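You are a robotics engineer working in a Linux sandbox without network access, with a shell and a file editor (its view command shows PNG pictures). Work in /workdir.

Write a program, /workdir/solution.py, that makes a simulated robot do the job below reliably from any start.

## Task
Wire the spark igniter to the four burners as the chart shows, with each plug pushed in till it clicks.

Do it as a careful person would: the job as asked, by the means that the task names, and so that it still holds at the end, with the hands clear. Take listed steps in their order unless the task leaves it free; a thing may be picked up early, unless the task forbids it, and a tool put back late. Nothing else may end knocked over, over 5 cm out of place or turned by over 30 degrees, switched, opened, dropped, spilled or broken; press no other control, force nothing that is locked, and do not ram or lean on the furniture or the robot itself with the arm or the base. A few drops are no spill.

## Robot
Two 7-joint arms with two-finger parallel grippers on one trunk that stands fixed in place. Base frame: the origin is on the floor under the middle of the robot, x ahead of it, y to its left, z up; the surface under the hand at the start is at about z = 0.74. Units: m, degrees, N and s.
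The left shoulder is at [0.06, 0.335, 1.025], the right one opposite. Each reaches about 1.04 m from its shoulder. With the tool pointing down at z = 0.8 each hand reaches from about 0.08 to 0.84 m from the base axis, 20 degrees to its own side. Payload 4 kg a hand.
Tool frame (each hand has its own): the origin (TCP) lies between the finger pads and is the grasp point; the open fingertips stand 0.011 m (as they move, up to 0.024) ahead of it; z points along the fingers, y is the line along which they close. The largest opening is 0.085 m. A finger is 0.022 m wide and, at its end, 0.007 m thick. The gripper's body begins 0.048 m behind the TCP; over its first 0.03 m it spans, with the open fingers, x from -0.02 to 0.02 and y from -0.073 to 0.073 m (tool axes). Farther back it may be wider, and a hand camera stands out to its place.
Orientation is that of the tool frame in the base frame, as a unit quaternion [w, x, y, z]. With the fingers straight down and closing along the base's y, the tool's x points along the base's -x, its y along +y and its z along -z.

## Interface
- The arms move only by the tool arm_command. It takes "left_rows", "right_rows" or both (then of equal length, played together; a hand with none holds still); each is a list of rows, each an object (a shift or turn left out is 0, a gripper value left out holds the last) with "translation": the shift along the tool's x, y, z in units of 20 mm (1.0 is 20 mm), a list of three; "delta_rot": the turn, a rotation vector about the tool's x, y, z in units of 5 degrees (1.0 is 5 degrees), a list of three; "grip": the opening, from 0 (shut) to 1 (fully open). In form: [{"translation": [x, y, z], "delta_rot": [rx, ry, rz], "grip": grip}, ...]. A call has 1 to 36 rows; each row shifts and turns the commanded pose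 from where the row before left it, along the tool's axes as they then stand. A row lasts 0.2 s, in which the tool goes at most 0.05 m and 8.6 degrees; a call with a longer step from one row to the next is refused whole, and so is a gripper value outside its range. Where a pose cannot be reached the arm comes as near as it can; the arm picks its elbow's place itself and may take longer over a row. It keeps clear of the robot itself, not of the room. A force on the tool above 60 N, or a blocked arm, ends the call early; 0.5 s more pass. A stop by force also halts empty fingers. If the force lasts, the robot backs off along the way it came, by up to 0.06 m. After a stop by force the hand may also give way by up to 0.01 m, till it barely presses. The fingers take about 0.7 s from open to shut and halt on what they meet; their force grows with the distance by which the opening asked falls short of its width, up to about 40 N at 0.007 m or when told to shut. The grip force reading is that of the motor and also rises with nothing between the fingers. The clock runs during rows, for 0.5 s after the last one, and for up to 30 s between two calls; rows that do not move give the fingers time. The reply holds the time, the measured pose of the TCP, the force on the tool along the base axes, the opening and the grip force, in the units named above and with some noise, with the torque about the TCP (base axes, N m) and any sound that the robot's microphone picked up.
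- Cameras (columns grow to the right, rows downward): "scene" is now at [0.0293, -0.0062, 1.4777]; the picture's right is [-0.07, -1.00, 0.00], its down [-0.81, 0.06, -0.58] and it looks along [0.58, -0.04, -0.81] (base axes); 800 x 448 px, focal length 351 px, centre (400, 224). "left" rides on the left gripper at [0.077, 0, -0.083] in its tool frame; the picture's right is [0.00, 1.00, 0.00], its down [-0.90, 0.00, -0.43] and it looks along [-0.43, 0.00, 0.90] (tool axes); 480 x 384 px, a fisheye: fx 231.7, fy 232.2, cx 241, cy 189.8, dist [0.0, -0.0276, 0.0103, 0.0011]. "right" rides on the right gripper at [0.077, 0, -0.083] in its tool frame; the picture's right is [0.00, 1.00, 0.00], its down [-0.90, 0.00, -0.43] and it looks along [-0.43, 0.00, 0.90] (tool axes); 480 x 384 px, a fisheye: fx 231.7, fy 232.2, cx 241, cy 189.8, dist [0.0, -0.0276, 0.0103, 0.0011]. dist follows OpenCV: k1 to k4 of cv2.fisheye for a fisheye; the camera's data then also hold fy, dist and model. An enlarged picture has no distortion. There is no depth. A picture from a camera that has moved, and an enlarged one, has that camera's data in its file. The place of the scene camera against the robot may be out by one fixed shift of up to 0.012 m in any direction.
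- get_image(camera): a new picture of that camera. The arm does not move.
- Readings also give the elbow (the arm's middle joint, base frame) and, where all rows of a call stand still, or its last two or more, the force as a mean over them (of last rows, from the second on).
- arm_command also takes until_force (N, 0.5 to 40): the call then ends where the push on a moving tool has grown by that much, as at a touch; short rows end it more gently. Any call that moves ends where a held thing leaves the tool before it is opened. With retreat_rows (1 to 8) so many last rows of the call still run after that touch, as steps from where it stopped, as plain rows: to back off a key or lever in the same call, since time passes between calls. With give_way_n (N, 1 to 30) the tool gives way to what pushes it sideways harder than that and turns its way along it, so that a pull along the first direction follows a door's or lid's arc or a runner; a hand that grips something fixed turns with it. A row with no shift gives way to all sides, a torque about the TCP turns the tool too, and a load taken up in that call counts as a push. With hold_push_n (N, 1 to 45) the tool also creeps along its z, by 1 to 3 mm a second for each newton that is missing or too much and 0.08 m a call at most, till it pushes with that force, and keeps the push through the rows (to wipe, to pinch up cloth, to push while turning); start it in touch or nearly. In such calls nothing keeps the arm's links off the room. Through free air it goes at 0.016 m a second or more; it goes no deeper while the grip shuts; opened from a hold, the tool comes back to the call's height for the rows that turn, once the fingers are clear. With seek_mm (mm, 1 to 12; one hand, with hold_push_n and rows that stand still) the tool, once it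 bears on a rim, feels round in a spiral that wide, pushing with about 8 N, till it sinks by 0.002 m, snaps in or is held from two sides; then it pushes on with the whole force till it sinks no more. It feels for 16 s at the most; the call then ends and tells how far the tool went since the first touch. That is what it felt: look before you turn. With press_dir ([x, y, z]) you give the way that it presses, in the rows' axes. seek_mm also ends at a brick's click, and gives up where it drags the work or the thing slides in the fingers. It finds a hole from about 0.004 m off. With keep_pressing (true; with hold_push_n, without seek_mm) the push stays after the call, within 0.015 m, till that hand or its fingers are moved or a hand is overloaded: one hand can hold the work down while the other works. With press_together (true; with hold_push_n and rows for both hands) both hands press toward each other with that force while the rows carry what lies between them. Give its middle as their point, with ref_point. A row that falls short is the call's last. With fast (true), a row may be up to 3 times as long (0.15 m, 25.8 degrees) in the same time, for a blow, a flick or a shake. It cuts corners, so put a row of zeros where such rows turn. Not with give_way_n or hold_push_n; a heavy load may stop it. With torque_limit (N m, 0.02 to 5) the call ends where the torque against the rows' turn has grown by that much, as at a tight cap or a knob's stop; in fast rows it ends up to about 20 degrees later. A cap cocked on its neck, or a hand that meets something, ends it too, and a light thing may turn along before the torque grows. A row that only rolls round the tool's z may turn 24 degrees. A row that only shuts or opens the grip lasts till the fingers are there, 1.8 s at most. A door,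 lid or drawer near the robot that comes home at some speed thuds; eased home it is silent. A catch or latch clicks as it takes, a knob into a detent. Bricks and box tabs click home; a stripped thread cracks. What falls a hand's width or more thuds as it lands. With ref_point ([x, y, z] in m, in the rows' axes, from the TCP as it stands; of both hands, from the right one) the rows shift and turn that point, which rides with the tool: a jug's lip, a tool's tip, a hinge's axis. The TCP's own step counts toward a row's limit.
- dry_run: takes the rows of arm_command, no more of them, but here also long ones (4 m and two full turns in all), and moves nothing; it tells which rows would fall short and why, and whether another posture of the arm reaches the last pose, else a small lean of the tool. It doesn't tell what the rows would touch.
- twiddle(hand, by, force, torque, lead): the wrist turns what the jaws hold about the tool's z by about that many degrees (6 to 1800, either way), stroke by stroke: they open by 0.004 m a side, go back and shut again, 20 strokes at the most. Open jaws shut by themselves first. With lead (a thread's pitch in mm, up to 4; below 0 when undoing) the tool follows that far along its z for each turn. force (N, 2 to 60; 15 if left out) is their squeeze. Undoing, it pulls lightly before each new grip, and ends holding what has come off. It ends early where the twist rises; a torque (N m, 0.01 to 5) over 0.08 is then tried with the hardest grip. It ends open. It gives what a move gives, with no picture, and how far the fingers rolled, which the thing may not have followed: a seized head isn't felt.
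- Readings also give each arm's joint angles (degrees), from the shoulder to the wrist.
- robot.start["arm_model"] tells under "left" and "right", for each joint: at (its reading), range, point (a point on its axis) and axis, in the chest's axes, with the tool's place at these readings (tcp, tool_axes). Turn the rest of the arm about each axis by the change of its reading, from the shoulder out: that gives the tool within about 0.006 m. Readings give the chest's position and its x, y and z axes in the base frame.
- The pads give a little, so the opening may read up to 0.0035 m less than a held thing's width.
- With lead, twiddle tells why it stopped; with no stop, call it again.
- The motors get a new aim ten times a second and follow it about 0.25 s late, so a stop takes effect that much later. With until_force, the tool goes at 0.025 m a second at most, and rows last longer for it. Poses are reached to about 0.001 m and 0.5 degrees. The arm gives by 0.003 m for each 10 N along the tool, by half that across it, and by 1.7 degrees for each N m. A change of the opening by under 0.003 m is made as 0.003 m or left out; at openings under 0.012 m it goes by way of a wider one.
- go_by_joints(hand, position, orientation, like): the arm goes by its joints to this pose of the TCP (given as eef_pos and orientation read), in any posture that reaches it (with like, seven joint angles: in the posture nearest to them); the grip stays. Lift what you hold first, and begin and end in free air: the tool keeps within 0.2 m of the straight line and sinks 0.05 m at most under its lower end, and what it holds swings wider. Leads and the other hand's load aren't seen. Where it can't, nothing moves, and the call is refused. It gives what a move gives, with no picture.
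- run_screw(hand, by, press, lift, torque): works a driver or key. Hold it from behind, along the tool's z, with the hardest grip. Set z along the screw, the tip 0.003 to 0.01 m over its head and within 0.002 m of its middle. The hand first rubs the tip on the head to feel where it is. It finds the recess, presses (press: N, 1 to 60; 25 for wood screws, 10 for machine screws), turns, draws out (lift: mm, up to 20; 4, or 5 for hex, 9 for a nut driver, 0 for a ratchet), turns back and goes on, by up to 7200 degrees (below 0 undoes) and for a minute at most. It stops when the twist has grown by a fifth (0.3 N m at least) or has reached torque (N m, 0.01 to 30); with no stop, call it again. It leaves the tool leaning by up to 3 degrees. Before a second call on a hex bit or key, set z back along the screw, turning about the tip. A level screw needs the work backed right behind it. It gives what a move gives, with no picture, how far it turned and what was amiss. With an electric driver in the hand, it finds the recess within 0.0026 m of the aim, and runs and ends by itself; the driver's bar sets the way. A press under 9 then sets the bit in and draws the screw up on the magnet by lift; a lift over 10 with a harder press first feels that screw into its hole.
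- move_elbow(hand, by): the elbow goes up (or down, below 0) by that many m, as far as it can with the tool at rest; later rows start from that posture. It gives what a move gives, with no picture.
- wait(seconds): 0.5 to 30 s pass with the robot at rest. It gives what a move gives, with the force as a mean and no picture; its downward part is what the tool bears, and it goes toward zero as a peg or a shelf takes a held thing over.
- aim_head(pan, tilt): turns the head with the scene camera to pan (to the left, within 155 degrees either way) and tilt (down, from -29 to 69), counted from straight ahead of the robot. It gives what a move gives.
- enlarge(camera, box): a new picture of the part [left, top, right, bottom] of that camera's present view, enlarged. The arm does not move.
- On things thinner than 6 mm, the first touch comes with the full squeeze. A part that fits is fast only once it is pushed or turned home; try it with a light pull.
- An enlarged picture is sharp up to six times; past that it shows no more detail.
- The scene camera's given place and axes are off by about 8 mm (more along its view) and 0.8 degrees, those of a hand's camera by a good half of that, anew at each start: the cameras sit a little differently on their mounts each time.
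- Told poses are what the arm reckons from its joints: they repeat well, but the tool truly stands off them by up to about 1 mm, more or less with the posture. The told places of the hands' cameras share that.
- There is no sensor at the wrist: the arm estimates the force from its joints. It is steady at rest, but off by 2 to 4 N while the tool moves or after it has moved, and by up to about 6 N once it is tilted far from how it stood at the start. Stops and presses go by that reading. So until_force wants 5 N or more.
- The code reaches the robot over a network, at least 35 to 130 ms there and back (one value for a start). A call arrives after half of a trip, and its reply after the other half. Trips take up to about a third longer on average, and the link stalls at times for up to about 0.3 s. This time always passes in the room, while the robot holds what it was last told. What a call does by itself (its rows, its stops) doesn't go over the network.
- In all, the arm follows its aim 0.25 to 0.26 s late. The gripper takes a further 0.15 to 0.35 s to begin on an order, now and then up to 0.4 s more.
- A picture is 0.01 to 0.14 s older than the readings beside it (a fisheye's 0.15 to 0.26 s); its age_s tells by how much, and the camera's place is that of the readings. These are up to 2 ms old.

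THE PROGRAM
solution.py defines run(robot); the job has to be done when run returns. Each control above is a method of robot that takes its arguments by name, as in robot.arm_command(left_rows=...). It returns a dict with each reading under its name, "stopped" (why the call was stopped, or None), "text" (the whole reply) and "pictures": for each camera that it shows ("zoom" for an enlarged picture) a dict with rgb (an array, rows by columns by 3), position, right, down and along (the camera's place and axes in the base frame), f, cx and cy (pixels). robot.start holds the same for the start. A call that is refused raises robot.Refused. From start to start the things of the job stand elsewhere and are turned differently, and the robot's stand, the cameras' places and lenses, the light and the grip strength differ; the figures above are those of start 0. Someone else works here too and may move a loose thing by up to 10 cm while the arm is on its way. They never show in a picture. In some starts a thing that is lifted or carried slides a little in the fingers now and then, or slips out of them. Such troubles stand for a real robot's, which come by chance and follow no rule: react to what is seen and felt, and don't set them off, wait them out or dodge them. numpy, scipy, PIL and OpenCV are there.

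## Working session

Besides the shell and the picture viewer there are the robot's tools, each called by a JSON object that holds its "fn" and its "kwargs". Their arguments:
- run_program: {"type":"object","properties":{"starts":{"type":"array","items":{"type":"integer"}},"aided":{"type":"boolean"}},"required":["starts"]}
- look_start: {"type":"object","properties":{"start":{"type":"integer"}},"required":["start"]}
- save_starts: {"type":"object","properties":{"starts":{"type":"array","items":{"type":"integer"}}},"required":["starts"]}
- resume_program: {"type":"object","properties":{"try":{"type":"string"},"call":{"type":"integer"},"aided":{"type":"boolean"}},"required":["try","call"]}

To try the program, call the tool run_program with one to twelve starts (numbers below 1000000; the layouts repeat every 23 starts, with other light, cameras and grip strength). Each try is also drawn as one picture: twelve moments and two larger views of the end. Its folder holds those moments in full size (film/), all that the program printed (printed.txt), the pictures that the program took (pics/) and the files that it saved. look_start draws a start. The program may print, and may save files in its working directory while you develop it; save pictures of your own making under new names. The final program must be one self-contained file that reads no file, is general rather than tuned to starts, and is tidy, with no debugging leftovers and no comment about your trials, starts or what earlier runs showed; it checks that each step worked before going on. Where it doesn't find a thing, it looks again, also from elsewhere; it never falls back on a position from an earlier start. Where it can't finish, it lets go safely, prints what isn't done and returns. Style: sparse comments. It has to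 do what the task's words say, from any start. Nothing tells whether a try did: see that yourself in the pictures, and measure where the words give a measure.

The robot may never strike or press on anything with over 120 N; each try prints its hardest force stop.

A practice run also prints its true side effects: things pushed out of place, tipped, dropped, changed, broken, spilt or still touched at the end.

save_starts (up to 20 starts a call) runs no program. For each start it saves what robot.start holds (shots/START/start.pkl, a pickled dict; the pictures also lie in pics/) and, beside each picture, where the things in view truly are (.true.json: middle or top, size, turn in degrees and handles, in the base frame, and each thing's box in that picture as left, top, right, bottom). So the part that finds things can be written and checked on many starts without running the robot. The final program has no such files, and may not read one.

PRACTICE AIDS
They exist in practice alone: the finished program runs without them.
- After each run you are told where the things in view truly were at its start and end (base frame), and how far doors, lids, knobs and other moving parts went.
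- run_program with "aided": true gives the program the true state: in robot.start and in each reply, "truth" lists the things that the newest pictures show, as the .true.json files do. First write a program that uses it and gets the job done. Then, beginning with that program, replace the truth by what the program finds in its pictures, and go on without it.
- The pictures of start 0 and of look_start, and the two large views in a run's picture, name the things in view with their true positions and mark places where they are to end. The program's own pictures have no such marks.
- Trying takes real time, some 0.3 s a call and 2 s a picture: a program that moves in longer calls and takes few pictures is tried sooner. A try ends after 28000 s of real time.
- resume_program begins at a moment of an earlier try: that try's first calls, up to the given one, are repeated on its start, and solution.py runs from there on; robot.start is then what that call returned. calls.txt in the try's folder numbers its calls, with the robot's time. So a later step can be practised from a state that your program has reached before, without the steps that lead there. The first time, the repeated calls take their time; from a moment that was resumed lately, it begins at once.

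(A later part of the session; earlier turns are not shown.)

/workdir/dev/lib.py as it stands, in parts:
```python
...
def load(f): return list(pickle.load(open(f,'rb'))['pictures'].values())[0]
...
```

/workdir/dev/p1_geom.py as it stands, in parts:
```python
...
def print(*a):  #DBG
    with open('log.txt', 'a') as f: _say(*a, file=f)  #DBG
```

```bash
cd /workdir/dev; cat p6_job.py
```

```text
# ---------------------------------------------------------------- the job

OPENING = 0.027
GRIP_BEHIND = 0.003
STAND_OFF = 0.03
DROOP = 1.5
MOST_PUSH = 50
MOST_STEPS = 45


def hand_points(pose, width):
    """Points on the outside of the gripper and its camera."""
    half = width / 2
    slices = [(FINGER_TIP, FINGER_HALF, half + 0.007), (0.005, FINGER_HALF, half + 0.009), (-0.012, 0.014, half + 0.018),
              (-0.03, 0.02, half + 0.036), (-0.048, 0.02, 0.068), (-0.065, 0.02, 0.072), (-0.08, 0.04, 0.05)]
    points = [(x, y, z) for z, dx, dy in slices for x in (-dx, 0, dx) for y in np.linspace(-dy, dy, 9)]
    return pose[0] + np.vstack([points, cube(np.array([0.077, 0, -0.083]), 0.02)]) @ pose[1].T


def covered(view, points, colours=HUES):
    """The share of the points behind or on which a lead shows."""
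    mask = np.any([view.masks[colour] for colour in colours], axis=0).astype(np.float32)
    return float(view.sample(mask, points.reshape(-1, 3)).mean())


def strip(centre, yaw, along, across):
    return lattice(centre, heading(yaw), heading(yaw + 90), np.arange(*along, 0.001), np.arange(*across, 0.001))


def crowding(view, centre, yaw, colour, radius):
    """How much other cord lies where the fingers would close on a thing of this radius."""
    outer = OPENING / 2 + 0.008
    sides = [strip(centre, yaw + turn, (-0.013, 0.0135), (radius + 0.003, outer)) for turn in (0, 180)]
    middle = strip(centre, yaw, (-0.013, 0.0135), (-radius - 0.003, radius + 0.003))
    return covered(view, np.array(sides)) + covered(view, middle, set(HUES) - {colour})


def trace_cord(view, plug, height, length=0.2):
    """Points and headings (toward the plug) along the cord, 5 mm apart."""
    own = cv2.GaussianBlur(view.masks[plug.colour].astype(np.float32), (0, 0), 1.5)
    other = np.any([m for colour, m in view.masks.items() if colour != plug.colour], axis=0).astype(np.float32)
    image = np.maximum(own, 0.35 * other)
    point = view.meet(view.project(plug.centre - 0.026 * plug.axis), height * UP, UP)
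    yaw, turns, path = plug.yaw, np.arange(-30, 31, 2.0), []
    for _ in range(int(length / 0.005)):
        ways = np.array([heading(yaw + turn) for turn in turns])
        score = view.sample(image, point - ways[:, None] * np.arange(0.004, 0.022, 0.002)[:, None]).mean(1)
        if score.max() < 0.3:
            break
        best = np.argmax(score - 0.002 * abs(turns))
        point, yaw = point - 0.005 * ways[best], wrap(yaw + turns[best])
        path.append((point, yaw))
    return path


class Job(Bench):
    def __init__(self, robot):
        super().__init__(robot)
        self.tries = dict.fromkeys(HUES, 0)
        self.doubtful = set()
        self.mirages = []
        self.wide = None

    def seat(self, socket, arm=None):
        places = self.sockets if arm is None else arm.sockets
        return places[socket] - PLUG_HALF * self.normal

    def open_sockets(self, colour):
        free = [socket for socket in self.wiring[colour] if socket not in self.seated]
        return sorted(free, key=lambda socket: -self.sockets[socket] @ self.side)

    def blocked(self, points, margin=0.002, but=None):
        """Whether any point lies in a box or in a plug that is already in."""
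        depth, height = self.depth(points), points[:, 2] - self.table
        boxes = [(self.sockets[:4].mean(0), 0.1, BOX_HEIGHT), (self.sockets[:4].mean(0), 0.122, 0.008)]
        boxes += [(socket, 0.046, BOX_HEIGHT + np.where(depth > 0.008, 0.028, 0)) for socket in self.sockets[4:]]
        for middle, half, top in boxes:
            if np.any((depth > -margin) & (abs((points - middle) @ self.side) < half + margin) & (height < top + margin)):
                return True
        for socket in set(self.seated) - {but}:
            beside = abs((points - self.sockets[socket]) @ self.side) < PLUG_RADIUS + margin
            if np.any(beside & (depth > -0.045) & (depth < 0) & (height < SOCKET_HEIGHT + PLUG_RADIUS + margin)):
                return True
        return False

    def can_reach(self, arm, *poses):
        if min(arm.slack(*pose) for pose in poses) < 0.008:
            return False
        rows = [row for a, b in zip((arm.aim,) + poses, poses) for row in rows_between(a, b, 0.15, 20)]
        return 'short' not in self.robot.dry_run(**{arm.name + '_rows': rows[:36]})['text']

    def loose_plugs(self, view, colour, points):
        mask = view.masks[colour].astype(np.float32)
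        for socket in set(self.wiring[colour]) & set(self.seated):
            erase(view, mask, self.seat(socket), self.yaw)
        return plug_candidates(view, mask, colour, points)

    # ------------------------------------------------------------ choosing

    def overview(self):
        middle = self.sockets.mean(0) - 0.15 * self.normal
        middle[2] = self.table + PLUG_RADIUS
        self.wide = self.look(cube(middle, [0.19, 0.55, 0]))
        for socket, colour in list(self.seated.items()):
            if covered(self.wide, strip(self.seat(socket), self.yaw, (-0.01, 0.01), (-0.004, 0.004)), [colour]) < 0.3:
                self.verify([socket])
        return self.choose(self.wide, level_lattice(middle, 0.22, 0.65))

    def search(self):
        """Look for a loose plug from elsewhere: with the head turned, then with the hands."""
        middle = self.sockets.mean(0) - 0.13 * self.normal
        middle[2] = self.table + PLUG_RADIUS
        for pan, tilt in ((30, 60), (-30, 60), self.gaze):
            self.aim_head(pan, tilt)
            choice = self.choose(View(self.scene, self.scene_fix), level_lattice(middle, 0.3, 0.72))
            if choice:
                self.aim_head(*self.gaze)
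                return choice
        for arm in self.arms:
            for offset in (0.42, 0.25, 0.08):
                point = middle + offset * arm.sign * self.side
                arm.travel((point + 0.07 * self.normal + 0.2 * UP, tool_axes(self.yaw)), self.table + 0.2, opening=FULL_OPENING)
                choice = self.choose(arm.look(cube(point, [0.2, 0.14, 0])), level_lattice(point, 0.24, 0.16))
                if choice:
                    break
            arm.park(self.table)
            if choice:
                return choice
        raise Trouble('no loose plug is in view')

    def grasp_pose(self, plug, tilt):
        axes = tool_axes(plug.yaw, tilt)
        lowest = FINGER_TIP * np.cos(np.radians(tilt)) + FINGER_HALF * np.sin(np.radians(tilt))
        height = max(plug.centre[2] - PLUG_RADIUS, self.table) + 0.0012 + lowest
        point = plug.centre - GRIP_BEHIND * plug.axis
        return point - axes[:, 2] * (height - point[2]) / -axes[2, 2], axes

    def lean(self, arm, plug, socket):
        """The least tilt at which the arm reaches both plug and socket, and the reach then left."""
        seated = Plug(plug.colour, self.seat(socket) + 0.02 * self.normal, self.yaw)
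        for tilt in (15, 20, 25, 30):
            slack = min(arm.slack(*self.grasp_pose(p, tilt)) for p in (plug, seated))
            if slack > 0.02:
                break
        return tilt, slack

    def awkward(self, view, plug):
        return (self.blocked(hand_points(self.grasp_pose(plug, 15), OPENING))
                or crowding(view, plug.centre - GRIP_BEHIND * plug.axis, plug.yaw, plug.colour, PLUG_RADIUS) > 0.02)

    def overhung(self, plug, socket):
        """Whether the lead in this socket would hang over the plug."""
        ahead = -self.depth(plug.centre)
        return ahead < 0.25 and abs((plug.centre - self.sockets[socket]) @ self.side) < 0.035 + 0.1 * ahead

    def choose(self, view, points):
        """The arm, plug and socket to go on with, or None."""
        pairs = []
        for colour in HUES:
            sockets = self.open_sockets(colour)
            loose = [plug for plug in self.loose_plugs(view, colour, points)
                     if sum(np.linalg.norm(plug.centre - place) < 0.02 for place in self.mirages) < 2]
            loose = sorted(loose[:len(sockets)], key=lambda plug: -plug.centre @ self.side)
            if len(loose) < len(sockets):
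                sockets = [min(sockets, key=lambda s: np.linalg.norm(self.seat(s) - plug.centre)) for plug in loose]
            pairs += zip(loose, sockets)
        options = []
        for plug, socket in pairs:
            arm = max(self.arms, key=lambda a: min(self.lean(a, plug, socket)[1], 0.02)
                      + 0.01 * a.sign * np.tanh(4 * (plug.centre + self.seat(socket)) @ self.side))
            cost = np.linalg.norm(self.seat(socket) - plug.centre) + 0.35 * self.awkward(view, plug)
            cost += 0.4 * sum(self.overhung(other, socket) for other, _ in pairs if other is not plug)
            cost += 0.2 * len(self.open_sockets(plug.colour)) + 0.15 * max(self.tries[plug.colour] - 1, 0)
            options.append((cost, arm, plug, socket))
        return min(options, key=lambda option: option[0])[1:] if options else None

    # ------------------------------------------------------------ picking up

    def view_from_above(self, arm, point, aside):
        position = point + 0.045 * self.normal + aside * self.side
        position -= max(self.depth(position) - 0.03, 0) * self.normal
        position[2] = self.table + 0.14
        axes = tool_axes(self.yaw, 0)
        while arm.slack(position, axes) < 0.025:
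            position[:2] += 0.005 * unit(arm.shoulder[:2] - position[:2])
        arm.travel((position, axes), position[2], opening=0.06, within=0.006)
        return arm.look(cube(point - 0.03 * self.normal, [0.1, 0.1, 0]))

    def inspect(self, arm, plug):
        """The plug as the hand's camera sees it from above, or else from either side."""
        for aside in (0.0, 0.08, -0.08):
            view = self.view_from_above(arm, plug.centre, aside)
            fits = []
            for guess in self.loose_plugs(view, plug.colour, level_lattice(plug.centre, 0.045, 0.045))[:2]:
                for height in (0.0, 0.015, 0.03) if guess.score > 0.6 else ():
                    centre = view.meet(view.project(guess.centre), guess.centre + height * UP, UP)
                    fits.append(fit_plug([view], Plug(plug.colour, centre, guess.yaw), (0.01, 0.01, 0.0007, 15, 0.7)))
            found = max(fits, key=lambda p: p.score - 4 * np.linalg.norm(p.centre - plug.centre), default=None)
            if found: self.check('top', found)  #DBG
            if found and found.score > 0.55:
                return view, found
            if not covered(view, level_lattice(plug.centre, 0.01, 0.01), [plug.colour]):
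                break
        self.mirages.append(plug.centre)
        raise Trouble(f'the {plug.colour} plug is not where it was')

    def lower(self, arm, pose, on_table):
        """Down to a grasp; on the table the fingers feel for it and stay just clear of it."""
        position, axes = pose
        for _ in range(3):
            arm.move((position - (0.0045 if on_table else 0.001) * UP, axes), until_force=7)
            if arm.pose[0][2] - position[2] < 0.004:
                print('   touched at %.4f' % (arm.pose[0][2] - position[2]))  #DBG
                arm.move((np.r_[position[:2], arm.pose[0][2] + 0.001], axes))
                return
        raise Trouble('something is in the way of the fingers')

    def pick(self, arm, plug, top, tilt):
        position, axes = self.grasp_pose(plug, tilt)
        arm.travel((position + 0.05 * UP, axes), self.table + 0.14, opening=OPENING)
        view = arm.look(cube(plug.centre, [0.032, 0.032, 0.005]))
        guess, plug = plug, fit_plug([top, view], plug, (0.005, 0.005, 0.004, 8, 6))
        if plug.score < 0.85:
            ray = unit(top.position - guess.centre)
            starts = [Plug(plug.colour, guess.centre + t * ray, guess.yaw, pitch)
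                      for t in (-0.012, 0.0, 0.012) for pitch in (0, -20, 20)]
            plug = max((fit_plug([top, view], s, (0.01, 0.01, 0.01, 8, 15)) for s in starts), key=lambda p: p.score)
        self.check('near', plug)  #DBG
        if plug.score < 0.6:
            raise Trouble(f'the {plug.colour} plug has moved')
        position, axes = self.grasp_pose(plug, tilt)
        arm.go((position + 0.025 * UP, axes), step=0.012)
        self.lower(arm, (position, axes), plug.centre[2] < self.table + PLUG_RADIUS + 0.004)
        arm.grip(0.0)
        position, axes = arm.pose
        print('   gripped', arm.width, position[2] - self.table, arm.force)  #DBG
        if abs(arm.width - 2 * PLUG_RADIUS) > 0.0025:
            raise Trouble(f'the fingers did not close on the {plug.colour} plug alone')
        return axes.T @ (plug.centre - position) * [1, 0, 1], unit(axes.T @ plug.axis * [1, 0, 1])

    # ------------------------------------------------------------ plugging in

    def holding_pose(self, held, centre):
        """The tool pose that puts the held plug at centre, in line with the sockets."""
        offset, axis = held
        axes = tool_axes(self.yaw - np.degrees(np.arcsin(axis[1])), np.degrees(np.arctan2(axis[2], -axis[0])) + DROOP)
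        return centre - axes @ offset, axes

    def still_held(self, arm):
        if abs(arm.width - 2 * PLUG_RADIUS) > 0.003:
            raise Trouble('the plug slipped out of the fingers')

    def carry(self, arm, held, socket):
        start = arm.pose[0] + arm.pose[1] @ held[0]
        height = self.table + 0.075
        rise = (height - start[2]) * UP - max(self.depth(start) + 0.06, 0) * self.normal
        centre = self.seat(socket, arm) - (STAND_OFF + PLUG_TIP - PLUG_HALF) * self.normal
        above = np.r_[centre[:2], height]
        for poses in ([arm.shifted(0.015 * UP), arm.shifted(rise)],
                      [self.holding_pose(held, above), self.holding_pose(held, centre)]):
            arm.go(*poses, until_force=12)
            self.still_held(arm)

    def measure(self, arm, held, colour, socket):
        """The plug's place in the fingers and the socket's place, from one picture."""
        position, axes = arm.aim
        centre = position + axes @ held[0]
        view = arm.look(np.vstack([cube(centre, [0.022, 0.015, 0.012]), cube(arm.sockets[socket], 0.012)]))
        self.still_held(arm)
        position, axes = arm.pose
        axis = axes @ held[1]
        guess = Plug(colour, position + axes @ held[0], yaw_of(axis), np.degrees(np.arcsin(axis[2])))
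        plug = fit_plug([view], guess, (0.001, 0.002, 0.0007, 1, 1.5), held=True)
        self.check('held', plug, guess)  #DBG
        if plug.score < 0.8 or np.linalg.norm((plug.centre - guess.centre) @ axes[:, ::2]) > 0.0015:
            starts = [Plug(colour, guess.centre + t * axis, guess.yaw, guess.pitch + p)
                      for t in (0, -0.007, 0.007) for p in (0, -15, 15)]
            plug = max((fit_plug([view], s, (0.004, 0.002, 0.002, 1, 6), held=True) for s in starts), key=lambda p: p.score)
            self.check('slid', plug, guess)  #DBG
        held = axes.T @ (plug.centre - position), axes.T @ plug.axis
        tilt = np.degrees(np.arctan2(held[1][2], -held[1][0]))
        crossing = held[0] - held[1] * held[0][0] / held[1][0]
        ahead = (held[0] - crossing) @ held[1]
        if plug.score < 0.6 or not (2 < tilt < 40 and -0.004 < ahead < 0.011 and crossing[2] < 0.024):
            raise Trouble('the plug does not sit well in the fingers')
        hole = arm.sockets[socket]
        pixel = hole_centre(view, hole, self.side, 0.004, 'either')
        if pixel is not None:
            hole = view.meet(pixel, hole, self.normal)
        print('   hole', pixel is not None, (hole - arm.sockets[socket]) * 1000, 'tilt %.1f ahead %.4f depth %.4f' % (tilt, ahead, crossing[2]))  #DBG
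        return held, hole

    def tip_depth(self, arm, held, hole):
        position, axes = arm.pose
        return (position + axes @ (held[0] + PLUG_TIP * held[1]) - hole) @ self.normal

    def insert(self, arm, held, colour, socket):
        """Push the plug in; where the pin meets the rim, aim a little higher or lower."""
        held, hole = self.measure(arm, held, colour, socket)
        jams = 0
        for rise in (0.0, 0.003, -0.003, 0.006, -0.006):
            position, axes = self.holding_pose(held, hole)
            ready = position + rise * UP - PLUG_TIP * axes @ held[1] - 0.006 * self.normal
            arm.go((ready, axes), step=0.012)
            arm.settle()
            arm.move(arm.shifted(ready - arm.pose[0]))
            self.still_held(arm)
            entered = self.push(arm, held, hole)
            if self.clicked():
                return
            arm.go(arm.shifted(-STAND_OFF * self.normal), step=0.012)
            jams += entered
            if jams == 2:
                break
            held, hole = self.measure(arm, held, colour, socket)
        raise Trouble(f'the {colour} plug did not click')

    def clicked(self):
        """Whether a plug has clicked in during the last push and not popped out again."""
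        heard = re.findall('snap|click|pop', ' '.join(self.sounds))
        return bool(heard) and heard[-1] != 'pop'

    def push(self, arm, held, hole):
        """Press in small steps till it clicks; returns whether the pin found the hole."""
        self.sounds.clear()
        rest = arm.force
        arm.move(arm.shifted(0.011 * self.normal), step=0.006)
        for _ in range(14):
            load, depth = arm.force - rest, self.tip_depth(arm, held, hole)
            along = -load @ self.normal
            print('     push %.4f' % depth, load)  #DBG
            if self.clicked() or along > (MOST_PUSH if depth > 0.0025 else 14) or depth > 0.015:
                break
            if arm.move(arm.shifted(0.003 * self.normal + 0.0002 * (load + along * self.normal))):
                break
        if self.clicked() and along < 25:
            arm.move(arm.shifted(0.0004 * (25 - along) * self.normal))
            print('     home %.4f' % self.tip_depth(arm, held, hole), arm.force - rest)  #DBG
        arm.move((arm.pose[0] + 0.001 * self.normal, arm.aim[1]))
        return depth > 0.0025

    def let_go(self, arm):
        arm.grip(OPENING)
        arm.move(arm.shifted(0.045 * UP), step=0.015)

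    def plug_in(self, arm, held, colour, socket):
        self.seated[socket] = colour
        self.doubtful.add(socket)
        self.insert(arm, held, colour, socket)
        self.let_go(arm)
        if self.home(arm, self.plug_at(arm, arm.look(cube(self.seat(socket, arm), 0.03)), socket), socket):
            self.doubtful.remove(socket)

    def connect(self, arm, plug, socket):
        top, plug = self.inspect(arm, plug)
        tilt, slack = self.lean(arm, plug, socket)
        position, axes = self.grasp_pose(plug, tilt)
        stubborn = self.tries[plug.colour] % 5 == 0
        if stubborn or self.awkward(top, plug) or slack < 0.008 or not self.can_reach(arm, (position, axes)):
            self.clear(arm, plug, socket, top)
            return
        held = self.pick(arm, plug, top, tilt)
        self.carry(arm, held, socket)
        self.plug_in(arm, held, plug.colour, socket)
        self.tries[plug.colour] = 0
        self.mirages.clear()

    # ------------------------------------------------------------ checking

    def plug_at(self, arm, view, socket):
        """The plug that a hand's camera shows at a socket, or None."""
        starts = [Plug(self.seated[socket], self.seat(socket, arm) - out * self.normal, self.yaw) for out in (0, 0.005)]
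        plug = max((fit_plug([view], s, (0.003, 0.001, 0.0003, 3, 0.7)) for s in starts), key=lambda p: p.score)
        self.check('seat %d gap %.1f' % (socket, 1000 * (self.seat(socket, arm) - plug.centre) @ self.normal), plug)  #DBG
        return plug if plug.score > 0.45 else None

    def home(self, arm, plug, socket):
        return plug is not None and (self.seat(socket, arm) - plug.centre) @ self.normal < 0.0025

    def verify(self, sockets):
        """Look at plugs from close by and push home one that stands out; True if all were home."""
        for arm in self.arms:
            outward = arm.sign * (self.sockets - self.sockets[:4].mean(0)) @ self.side
            for socket in sorted((s for s in sockets if outward[s] > 0), key=lambda s: outward[s]):
                seat = self.seat(socket, arm)
                arm.travel((seat + 0.09 * UP - 0.01 * self.normal, tool_axes(self.yaw, 15)), self.table + 0.14, opening=0.06)
                view = arm.look(cube(seat, 0.035))
                plug = self.plug_at(arm, view, socket)
                if self.home(arm, plug, socket):
                    self.doubtful.discard(socket)
                    continue
                print(f'a {self.seated[socket]} plug is not home')
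                if plug is None:
                    self.doubtful.discard(socket)
                    del self.seated[socket]
                else:
                    self.doubtful.add(socket)
                    held = self.pick(arm, plug, view, self.lean(arm, plug, socket)[0])
                    arm.go(arm.shifted(-(STAND_OFF + 0.005) * self.normal), step=0.012)
                    self.plug_in(arm, held, plug.colour, socket)
                arm.park(self.table)
                return False
            arm.park(self.table)
        return True

    # ------------------------------------------------------------ moving a plug that cannot be taken as it lies

    def clear(self, arm, plug, socket, top):
        print(f'moving the {plug.colour} plug to a free place')
        level = self.table + CORD_RADIUS
        holds = [(plug.centre, plug.yaw, PLUG_RADIUS)]
        holds += [(point, yaw, CORD_RADIUS) for point, yaw in trace_cord(top, plug, level + 0.002)[2:]]
        options = []
        for i, (point, yaw, radius) in enumerate(holds):
            crowd = crowding(top, point, yaw, plug.colour, radius)
            for flip in (0, 180):
                pose = (np.r_[point[:2], self.table + FINGER_TIP + 0.0007], tool_axes(yaw + flip, 0))
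                if not self.blocked(hand_points(pose, OPENING)):
                    cost = 40 * max(crowd - 0.01, 0) + 0.05 * i + abs(wrap(yaw + flip - self.yaw)) / 200
                    options.append((cost, pose, radius))
        for _, pose, radius in sorted(options, key=lambda option: option[0])[:12]:
            for goal in self.free_places(arm, plug, socket, top, pose)[:3]:
                if self.can_reach(arm, pose, goal):
                    return self.shift(arm, pose, goal, radius)
        raise Trouble(f'no way to take the {plug.colour} lead')

    def free_places(self, arm, plug, socket, top, pose):
        """Tool poses that would leave the plug in the open, best first."""
        half = 0.2
        points = level_lattice(plug.centre, half, half)
        others = np.any([m for colour, m in top.masks.items() if colour != plug.colour], axis=0).astype(np.float32)
        taken = top.sample(others, points, np.nan)
        wide = np.any([m for colour, m in self.wide.masks.items() if colour != plug.colour], axis=0).astype(np.float32)
        taken = np.where(np.isnan(taken), self.wide.sample(wide, points), taken) > 0.5
        room = cv2.distanceTransform((~taken).astype(np.uint8), cv2.DIST_L2, 5) / 1000
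        anchors = [self.seat(s) for s, colour in self.seated.items() if colour == plug.colour]
        askew = wrap(self.yaw - plug.yaw)
        places = []
        for distance, way, share in itertools.product((0.0, 0.03, 0.05, 0.07, 0.1, 0.13), range(0, 360, 20), (0, 0.5, 1)):
            turn = Rotation.from_euler('z', share * askew, degrees=True).as_matrix()
            centre, yaw = plug.centre + distance * heading(way), plug.yaw + share * askew
            goal = (centre + turn @ (pose[0] - plug.centre), turn @ pose[1])
            if not -0.24 < self.depth(centre) < -0.065 or any(np.linalg.norm(centre - a) > 0.3 for a in anchors):
                continue
            if distance == 0 and (way or abs(share * askew) < 20) or self.blocked(hand_points(goal, OPENING), 0.008):
                continue
            line = centre + np.outer(np.linspace(-0.02, 0.02, 5), heading(yaw)) - plug.centre
            cells = np.rint((line[:, :2] + half) * 1000).astype(int)
            cost = -min(room[cells[:, 0], cells[:, 1]].min(), 0.04) * 40 + 4 * distance + (abs(askew) * (1 - share) / 50) ** 2
            cost += 1.5 * np.linalg.norm(centre - self.seat(socket)) + 0.2 * share
            if self.depth(plug.centre) > -0.02:
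                cost += 1 + heading(way) @ plug.axis
            places.append((cost, goal))
        return [goal for _, goal in sorted(places, key=lambda place: place[0])]

    def shift(self, arm, pose, goal, radius):
        print('   shift', pose[0], yaw_of(-pose[1][:, 0]), '->', goal[0], yaw_of(-goal[1][:, 0]), radius)  #DBG
        arm.travel((pose[0] + 0.04 * UP, pose[1]), self.table + 0.14, opening=OPENING)
        self.lower(arm, pose, True)
        arm.grip(0.0)
        print('   gripped', arm.width, arm.pose[0][2] - self.table, arm.force)  #DBG
        if arm.width < 0.001:
            raise Trouble('the fingers closed on nothing')
        lift = 0.008 * UP
        arm.go(arm.shifted(lift), (goal[0] + lift, goal[1]), until_force=12)
        arm.move((goal[0] + 0.002 * UP, goal[1]), until_force=7)
        self.let_go(arm)

    def recover(self, arm):
        """Lay down what the hand holds and get clear."""
        arm.aim = position, axes = arm.pose
        if position[2] < self.table + 0.13:
            if 0.001 < arm.width < OPENING - 0.004 and position[2] > self.table + 0.035:
                arm.move(arm.shifted(-max(self.depth(position) + 0.075, 0) * self.normal), step=0.015)
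                arm.move((np.r_[arm.aim[0][:2], self.table + 0.029], axes), until_force=7)
            self.let_go(arm)
        arm.park(self.table)

    def step(self):
        """One more plug; True once all are in and have been seen to be."""
        if self.doubtful:
            self.verify(sorted(self.doubtful))
            return False
        if len(self.seated) == len(self.sockets):
            return self.verify(sorted(self.seated))
        arm, plug, socket = self.overview() or self.search()
        print('step', max(a.reply['clock'] for a in self.arms), arm.name, plug.colour, plug.centre, round(plug.yaw), '->', socket)  #DBG
        self.tries[plug.colour] += 1
        if max(self.tries.values()) > 6: raise KeyboardInterrupt  #DBG
        self.connect(arm, plug, socket)
        arm.park(self.table)
        return False

    def wire(self):
        for _ in range(MOST_STEPS):
            try:
                if self.step():
                    return
            except (Trouble, self.robot.Refused) as trouble:
                print('trying again:', trouble)
                self.stand_clear()

    def stand_clear(self):
        for arm in self.arms:
            try:
                self.recover(arm)
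            except (Trouble, self.robot.Refused) as trouble:
                print(trouble)

    def report(self):
        missing = [colour for colour in HUES if colour not in self.wiring
                   or any(s not in self.seated or s in self.doubtful for s in self.wiring[colour])]
        print('not done: leads not plugged in at both ends: ' + ', '.join(missing) if missing else 'all four leads are in')

    def check(self, tag, plug, guess=None):  #DBG
        things = [t for t in (getattr(self.robot, 'last_truth', None) or []) if t['name'] == plug.colour + ' plug']  #DBG
        text = '   %s %s yaw %.1f pitch %.1f score %.2f' % (tag, plug.centre, plug.yaw, plug.pitch, plug.score)  #DBG
        if guess: text += ' from guess %s %.1f' % (((plug.centre - guess.centre) * 1000).round(1), plug.pitch - guess.pitch)  #DBG
        if things:  #DBG
            t = min(things, key=lambda t: np.linalg.norm(plug.centre - t['centre']))  #DBG
            text += ' ERR %s yaw %.0f tilt %s' % (((plug.centre - t['centre']) * 1000).round(1), wrap(plug.yaw - t['yaw'] - 90), t.get('tilt'))  #DBG
        print(text, 'pic', self.robot.count)  #DBG


class Spy:  #DBG
    def __init__(s, r): s.r = r; s.start = r.start; s.Refused = r.Refused; s.last_truth = None; s.count = 0  #DBG
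    def __getattr__(s, n):  #DBG
        def call(**k):  #DBG
            rep = getattr(s.r, n)(**k); s.count += 1  #DBG
            if n == 'enlarge':  #DBG
                t = rep.get('truth'); s.last_truth = t['things'] if isinstance(t, dict) else t  #DBG
                import pickle; pickle.dump((k['camera'], rep['pictures']['zoom'], s.last_truth, {a.name: (a.fix, a.pose) for a in s.job.arms}, s.job.scene_fix), open('z%03d.pkl' % s.count, 'wb'))  #DBG
            return rep  #DBG
        return call  #DBG
def run(robot):
    robot = Spy(robot)  #DBG
    job = Job(robot)
    robot.job = job  #DBG
    try:
        job.survey()
        job.wire()
    except (Trouble, robot.Refused) as trouble:
        print(trouble)
    except KeyboardInterrupt: pass  #DBG
    job.stand_clear()
    job.report()
    print('seated', job.seated)  #DBG
    _say('seated', len(job.seated), 'troubles', open('log.txt').read().count('trying again'), 'moves', open('log.txt').read().count('to a free place'))  #DBG
```

```bash
cd /workdir; python3 - <<'E'
import json,glob,os
for d in sorted(glob.glob('shots/*'),key=lambda s:int(s.split('/')[-1]) if s.split('/')[-1].isdigit() else 0):
    f=glob.glob(d+'/pics/*scene*.true.json')
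    if not f: continue
    t=json.load(open(f[0])); th=t['things'] if isinstance(t,dict) else t
    ig=[x for x in th if 'ignit' in x['name']][:1]
    pl=[round(x['centre'][2],4) for x in th if 'plug' in x['name']]
    print(d, [(x['name'],x.get('centre') or x.get('top'),x.get('yaw')) for x in ig], sorted(set(pl)))
E
for r in runs/014_* runs/012_* runs/015_*; do echo $r; grep -A9 '^sockets' $r/log.txt | head -9 | awk 'NR==1||NR==2||NR==6||NR==9' | cut -c1-120; grep 'touched at' $r/log.txt | awk '{printf "%s ", $3}'; echo; done
```

```text
shots/0 [('red ignition lead', [0.499, 0.109, 0.743], None)] [0.748]
shots/1 [('red ignition lead', [0.424, 0.087, 0.743], None)] [0.748]
shots/2 [('red ignition lead', [0.457, 0.015, 0.744], None)] [0.748]
shots/3 [('red ignition lead', [0.342, 0.076, 0.745], None)] [0.748, 0.749]
shots/4 [('red ignition lead', [0.435, -0.007, 0.743], None)] [0.748]
shots/5 [('red ignition lead', [0.425, 0.178, 0.743], None)] [0.748]
shots/6 [('red ignition lead', [0.501, 0.111, 0.744], None)] [0.748]
shots/7 [('red ignition lead', [0.416, 0.081, 0.743], None)] [0.748]
shots/8 [('red ignition lead', [0.462, 0.093, 0.745], None)] [0.748]
shots/9 [('red ignition lead', [0.336, -0.002, 0.744], None)] [0.748]
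shots/10 [('red ignition lead', [0.495, 0.025, 0.743], None)] [0.748]
shots/11 [('red ignition lead', [0.456, 0.005, 0.743], None)] [0.748]
shots/12 [('red ignition lead', [0.48, -0.121, 0.744], None)] [0.748]
shots/13 [('red ignition lead', [0.382, 0.066, 0.743], None)] [0.748]
shots/14 [('red ignition lead', [0.37, 0.071, 0.743], None)] [0.748]
shots/15 [('red ignition lead', [0.496, 0.004, 0.744], None)] [0.748, 0.749]
shots/16 [('red ignition lead', [0.378, 0.094, 0.744], None)] [0.748]
shots/17 [('red ignition lead', [0.406, -0.002, 0.743], None)] [0.748]
shots/18 [('red ignition lead', [0.423, 0.005, 0.744], None)] [0.748]
shots/19 [('red ignition lead', [0.42, -0.054, 0.743], None)] [0.748]
shots/20 [('red ignition lead', [0.432, -0.158, 0.743], None)] [0.748]
shots/21 [('red ignition lead', [0.415, 0.073, 0.744], None)] [0.748]
shots/22 [('red ignition lead', [0.478, -0.073, 0.744], None)] [0.748]
shots/23 [('red ignition lead', [0.499, 0.109, 0.743], None)] [0.748]
shots/24 [('red ignition lead', [0.424, 0.087, 0.743], None)] [0.748]
shots/25 [('red ignition lead', [0.457, 0.015, 0.744], None)] [0.748]
shots/46 [('red ignition lead', [0.499, 0.109, 0.743], None)] [0.748]
shots/47 [('red ignition lead', [0.424, 0.087, 0.743], None)] [0.748]
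runs/014_start13
sockets -0.14140286626002307 0.7395987296682535 
 [[ 0.6503  0.0685  0.7837  0.6494  0.0683  0.7854]
 [ 0.6504  0.3044  0.7837  0.6504  0.3044  0.7837]
 [ 0.649  -0.306   0.7857  0.649  -0.306   0.7857]] {'red': (0, 5), 'yellow': (1, 6), 'blue': (2, 4), 'green': (3, 7)}
-0.0025 -0.0013 -0.0011 -0.0012 -0.0008 -0.0012 -0.0022 -0.0005 -0.0029 
runs/014_start15
sockets -0.09431277177606034 0.7407453259282516 
 [[ 0.6995  0.1699  0.7851  0.6986  0.168   0.7865]
 [ 0.6994  0.4058  0.7853  0.6994  0.4058  0.7853]
 [ 0.6986 -0.2058  0.7862  0.6986 -0.2058  0.7862]] {'red': (0, 5), 'yellow': (1, 6), 'blue': (2, 4), 'green': (3, 7)}
-0.0022 
runs/014_start19
sockets 0.02027274260683498 0.7386993128251947 
 [[ 0.5986  0.0681  0.7825  0.6     0.0684  0.7849]
 [ 0.6001  0.3044  0.7819  0.6001  0.3044  0.7819]
 [ 0.6    -0.3057  0.7852  0.6    -0.3057  0.7852]] {'red': (0, 5), 'yellow': (1, 6), 'blue': (2, 4), 'green': (3, 7)}
-0.0028 -0.0024 -0.0003 -0.0000 -0.0021 -0.0029 0.0001 0.0005 0.0001 
runs/014_start21
sockets -0.169660045051387 0.741430626855888 
 [[ 0.6504  0.0188  0.7867  0.6492  0.0184  0.786 ]
 [ 0.6505  0.2552  0.7867  0.6505  0.2552  0.7867]
 [ 0.649  -0.3555  0.7862  0.649  -0.3555  0.7862]] {'red': (0, 5), 'yellow': (1, 6), 'blue': (2, 4), 'green': (3, 7)}

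runs/014_start22
sockets -0.09918983806886672 0.7403307729113222 
 [[ 0.7007  0.0694  0.7863  0.7001  0.0685  0.784 ]
 [ 0.7002  0.3055  0.7863  0.7002  0.3055  0.7863]
 [ 0.6993 -0.3056  0.7845  0.6993 -0.3056  0.7845]] {'red': (0, 5), 'yellow': (1, 6), 'blue': (2, 4), 'green': (3, 7)}
-0.0020 -0.0023 -0.0018 -0.0020 -0.0021 -0.0009 -0.0012 
runs/014_start4
sockets -0.10624414865691278 0.7409646926163259 
 [[ 0.6498  0.0697  0.7858  0.649   0.0696  0.7861]
 [ 0.6496  0.3056  0.7858  0.6496  0.3056  0.7858]
 [ 0.6486 -0.3042  0.7861  0.6486 -0.3042  0.7861]] {'red': (0, 5), 'yellow': (1, 6), 'blue': (2, 4), 'green': (3, 7)}
-0.0020 -0.0020 -0.0024 
runs/014_start5
sockets 0.12235489704079328 0.7397154469787541 
 [[ 0.6498  0.1208  0.7852  0.6505  0.1202  0.7841]
 [ 0.6487  0.3568  0.7857  0.6487  0.3568  0.7857]
 [ 0.6502 -0.2542  0.7838  0.6502 -0.2542  0.7838]] {'red': (0, 5), 'yellow': (1, 6), 'blue': (2, 4), 'green': (3, 7)}
-0.0009 -0.0013 -0.0021 -0.0018 -0.0022 -0.0009 -0.0013 
runs/014_start9
sockets 0.12356136494088332 0.740071502669542 
 [[ 0.5988 -0.0314  0.7832  0.6003 -0.0303  0.7869]
 [ 0.5984  0.2044  0.7833  0.5984  0.2044  0.7833]
 [ 0.5997 -0.405   0.787   0.5997 -0.405   0.787 ]] {'red': (0, 5), 'yellow': (1, 6), 'blue': (2, 4), 'green': (3, 7)}
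-0.0030 -0.0012 -0.0006 -0.0032 
runs/012_start0
sockets 0.0028939276252799573 0.7403061679248447 
 [[ 0.6992  0.0685  0.7846  0.6994  0.0693  0.7858]
 [ 0.6991  0.3043  0.7849  0.6991  0.3043  0.7849]
 [ 0.6992 -0.3048  0.7859  0.6992 -0.3048  0.7859]] {'red': (0, 5), 'yellow': (1, 6), 'blue': (2, 4), 'green': (3, 7)}

runs/012_start12
sockets -0.011073434560444184 0.7429319964407556 
 [[ 0.7     0.0196  0.7898  0.7008  0.0187  0.786 ]
 [ 0.7008  0.2563  0.7899  0.7008  0.2563  0.7899]
 [ 0.7004 -0.3553  0.7864  0.7004 -0.3553  0.7864]] {'red': (0, 5), 'yellow': (1, 6), 'blue': (2, 4), 'green': (3, 7)}

runs/012_start13
sockets -0.12748023332881075 0.739706256004531 
 [[ 0.65    0.0691  0.7839  0.649   0.0681  0.7855]
 [ 0.6498  0.3052  0.7837  0.6498  0.3052  0.7837]
 [ 0.6486 -0.3058  0.7855  0.6486 -0.3058  0.7855]] {'red': (0, 5), 'yellow': (1, 6), 'blue': (2, 4), 'green': (3, 7)}

runs/012_start3
sockets -0.024738731465845376 0.7400395912672207 
 [[ 0.5999  0.1184  0.7846  0.6002  0.1184  0.7853]
 [ 0.6003  0.3543  0.7846  0.6003  0.3543  0.7846]
 [ 0.6    -0.2561  0.7855  0.6    -0.2561  0.7855]] {'red': (0, 5), 'yellow': (1, 6), 'blue': (2, 4), 'green': (3, 7)}

runs/012_start8
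sockets 0.028283750899390725 0.7410371919468193 
 [[ 0.7     0.0703  0.7871  0.7001  0.0688  0.7848]
 [ 0.6995  0.3062  0.7875  0.6995  0.3062  0.7875]
 [ 0.7    -0.3053  0.7849  0.7    -0.3053  0.7849]] {'red': (0, 5), 'yellow': (1, 6), 'blue': (2, 4), 'green': (3, 7)}

runs/012_start9

runs/015_start18
sockets -0.09138371581246929 0.7413057061820169 
 [[ 0.6494 -0.0299  0.7853  0.6501 -0.0315  0.787 ]
 [ 0.6494  0.206   0.785   0.6494  0.206   0.785 ]
 [ 0.6479 -0.4049  0.7882  0.6479 -0.4049  0.7882]] {'red': (0, 5), 'yellow': (1, 6), 'blue': (2, 4), 'green': (3, 7)}
-0.0028 -0.0039 -0.0041 -0.0037 -0.0010 -0.0044 -0.0029 -0.0032 -0.0037 -0.0026 -0.0028 -0.0043 -0.0025 -0.0028 -0.0029 
runs/015_start2

runs/015_start7
sockets 0.1040832683163444 0.7412183141642533 
 [[ 0.5988  0.019   0.7838  0.6013  0.0176  0.7889]
 [ 0.5993  0.2546  0.7839  0.5993  0.2546  0.7839]
 [ 0.5998 -0.3567  0.7887  0.5998 -0.3567  0.7887]] {'red': (0, 5), 'yellow': (1, 6), 'blue': (2, 4), 'green': (3, 7)}
-0.0047 -0.0037 -0.0039 -0.0036 -0.0014 -0.0052 -0.0051 -0.0043 -0.0043 -0.0030 -0.0031 -0.0030 
```

```bash
cd /workdir/dev; ls; cat ed.py rep.sh lib.py; ls ../runs/015_start2 | head -50; cat ../runs/015_start2/log.txt
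```

```text
ba.py
base.py
build.sh
cam.py
e1.py
e2.py
e3.py
e4.py
e5.py
e6.py
e7.py
e8.py
ed.py
lib.py
mont.py
p1_geom.py
p2_rack.py
p3_plug.py
p4_arm.py
p5_bench.py
p6_job.py
rep.sh
show.py
t1.py
t10.py
t2.py
t3.py
t4.py
t5.py
t6.py
t7.py
t8.py
t9.py
class Ed:
    def __init__(s,f): s.f=f; s.t=open(f).read()
    def sub(s,a,b):
        assert s.t.count(a)==1,(s.t.count(a),a); s.t=s.t.replace(a,b); s.save()
    def between(s,a,b,new):
        i=s.t.index(a); j=s.t.index(b,i); s.t=s.t[:i]+new+s.t[j:]; s.save()
    def save(s): open(s.f,'w').write(s.t)
#!/bin/bash
# rep.sh NNN : digest of logs
for d in /workdir/runs/$1_start*; do echo "== ${d##*/} $(grep -c '^step' $d/log.txt) steps; pushes: $(awk '/push/{gsub(/[][]/," "); if (-$3>m) m=-$3} /snap/{printf "%.0f ", m; m=0}' $d/log.txt)"
grep -E -B0 'again|moving|by joints|slid|pop|not home|not done|did not|thud|heard [^s]' $d/log.txt | cut -c1-${2:-150}; grep '   stop' $d/log.txt | grep -v 'force on the tool changed' | cut -c1-150; done
import sys,glob,time,pickle,json,os
_d=os.path.dirname(os.path.abspath(__file__)) if '__file__' in globals() else '.'
exec(''.join(open('/workdir/dev/'+f).read() for f in sorted(os.listdir('/workdir/dev')) if f[0]=='p' and f[1].isdigit()))
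import builtins; print=builtins.print
def load(f): return list(pickle.load(open(f,'rb'))['pictures'].values())[0]
def truth(f): return pickle.load(open(f,'rb'))['truth']
def pic(f):
    p=json.load(open(f[:-4]+'.json')); p['rgb']=cv2.imread(f)[:,:,::-1].copy(); return p
def overlay(v,plugs=(),scale=1):
    im=v.rgb.copy()
    for c,m in v.masks.items():
        e=m&~ndimage.binary_erosion(m); im[e]=(255,255,255)
    im=cv2.resize(im,None,fx=scale,fy=scale,interpolation=cv2.INTER_NEAREST)
    for p in plugs:
        t=(v.position-p.centre)@p.axis
        for u in v.project(outline(v,p.centre,p.axis,(t<PLUG_HALF,t<-PLUG_HALF))): cv2.circle(im,tuple(np.rint((u+.5)*scale-.5).astype(int)),1,(0,0,0),-1)
    return im[:,:,::-1]
def zload(run,n):
    cam,p,T,arms,sf=pickle.load(open(f'{run}/z{int(n):03d}.pkl','rb'))
    return View(p,sf if cam=='scene' else arms[cam][0]),T,cam,arms
calls.txt
film
film.png
log.txt
pics
printed.txt
solution.py
z005.pkl
z006.pkl
z007.pkl
z010.pkl
z013.pkl
z016.pkl
z019.pkl
z022.pkl
z025.pkl
z029.pkl
z032.pkl
z035.pkl
z038.pkl
z041.pkl
z044.pkl
z047.pkl
z050.pkl
   adjust 26 [ 5.0917  4.6058 11.0283] [-0.04   -0.0793 -0.0423] rms 0.1307365404921004 0.29012889846201156
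   counts [6 5 5 3 3 4 0 0]
   adjust 23 [ 1.961   3.9072 -3.7735] [-0.2017 -0.2878 -0.1266] rms 0.11650520885872406 0.25791340679679536
   adjust 28 [ 2.0646  3.8721 -3.9191] [-0.154 -0.262 -0.134] rms 0.1204641403995994 0.25447156631507933
   counts [4 4 6 8 0 0 6 0]
a socket was not seen from close by
not done: leads not plugged in at both ends: red, yellow, green, blue
seated {}
```

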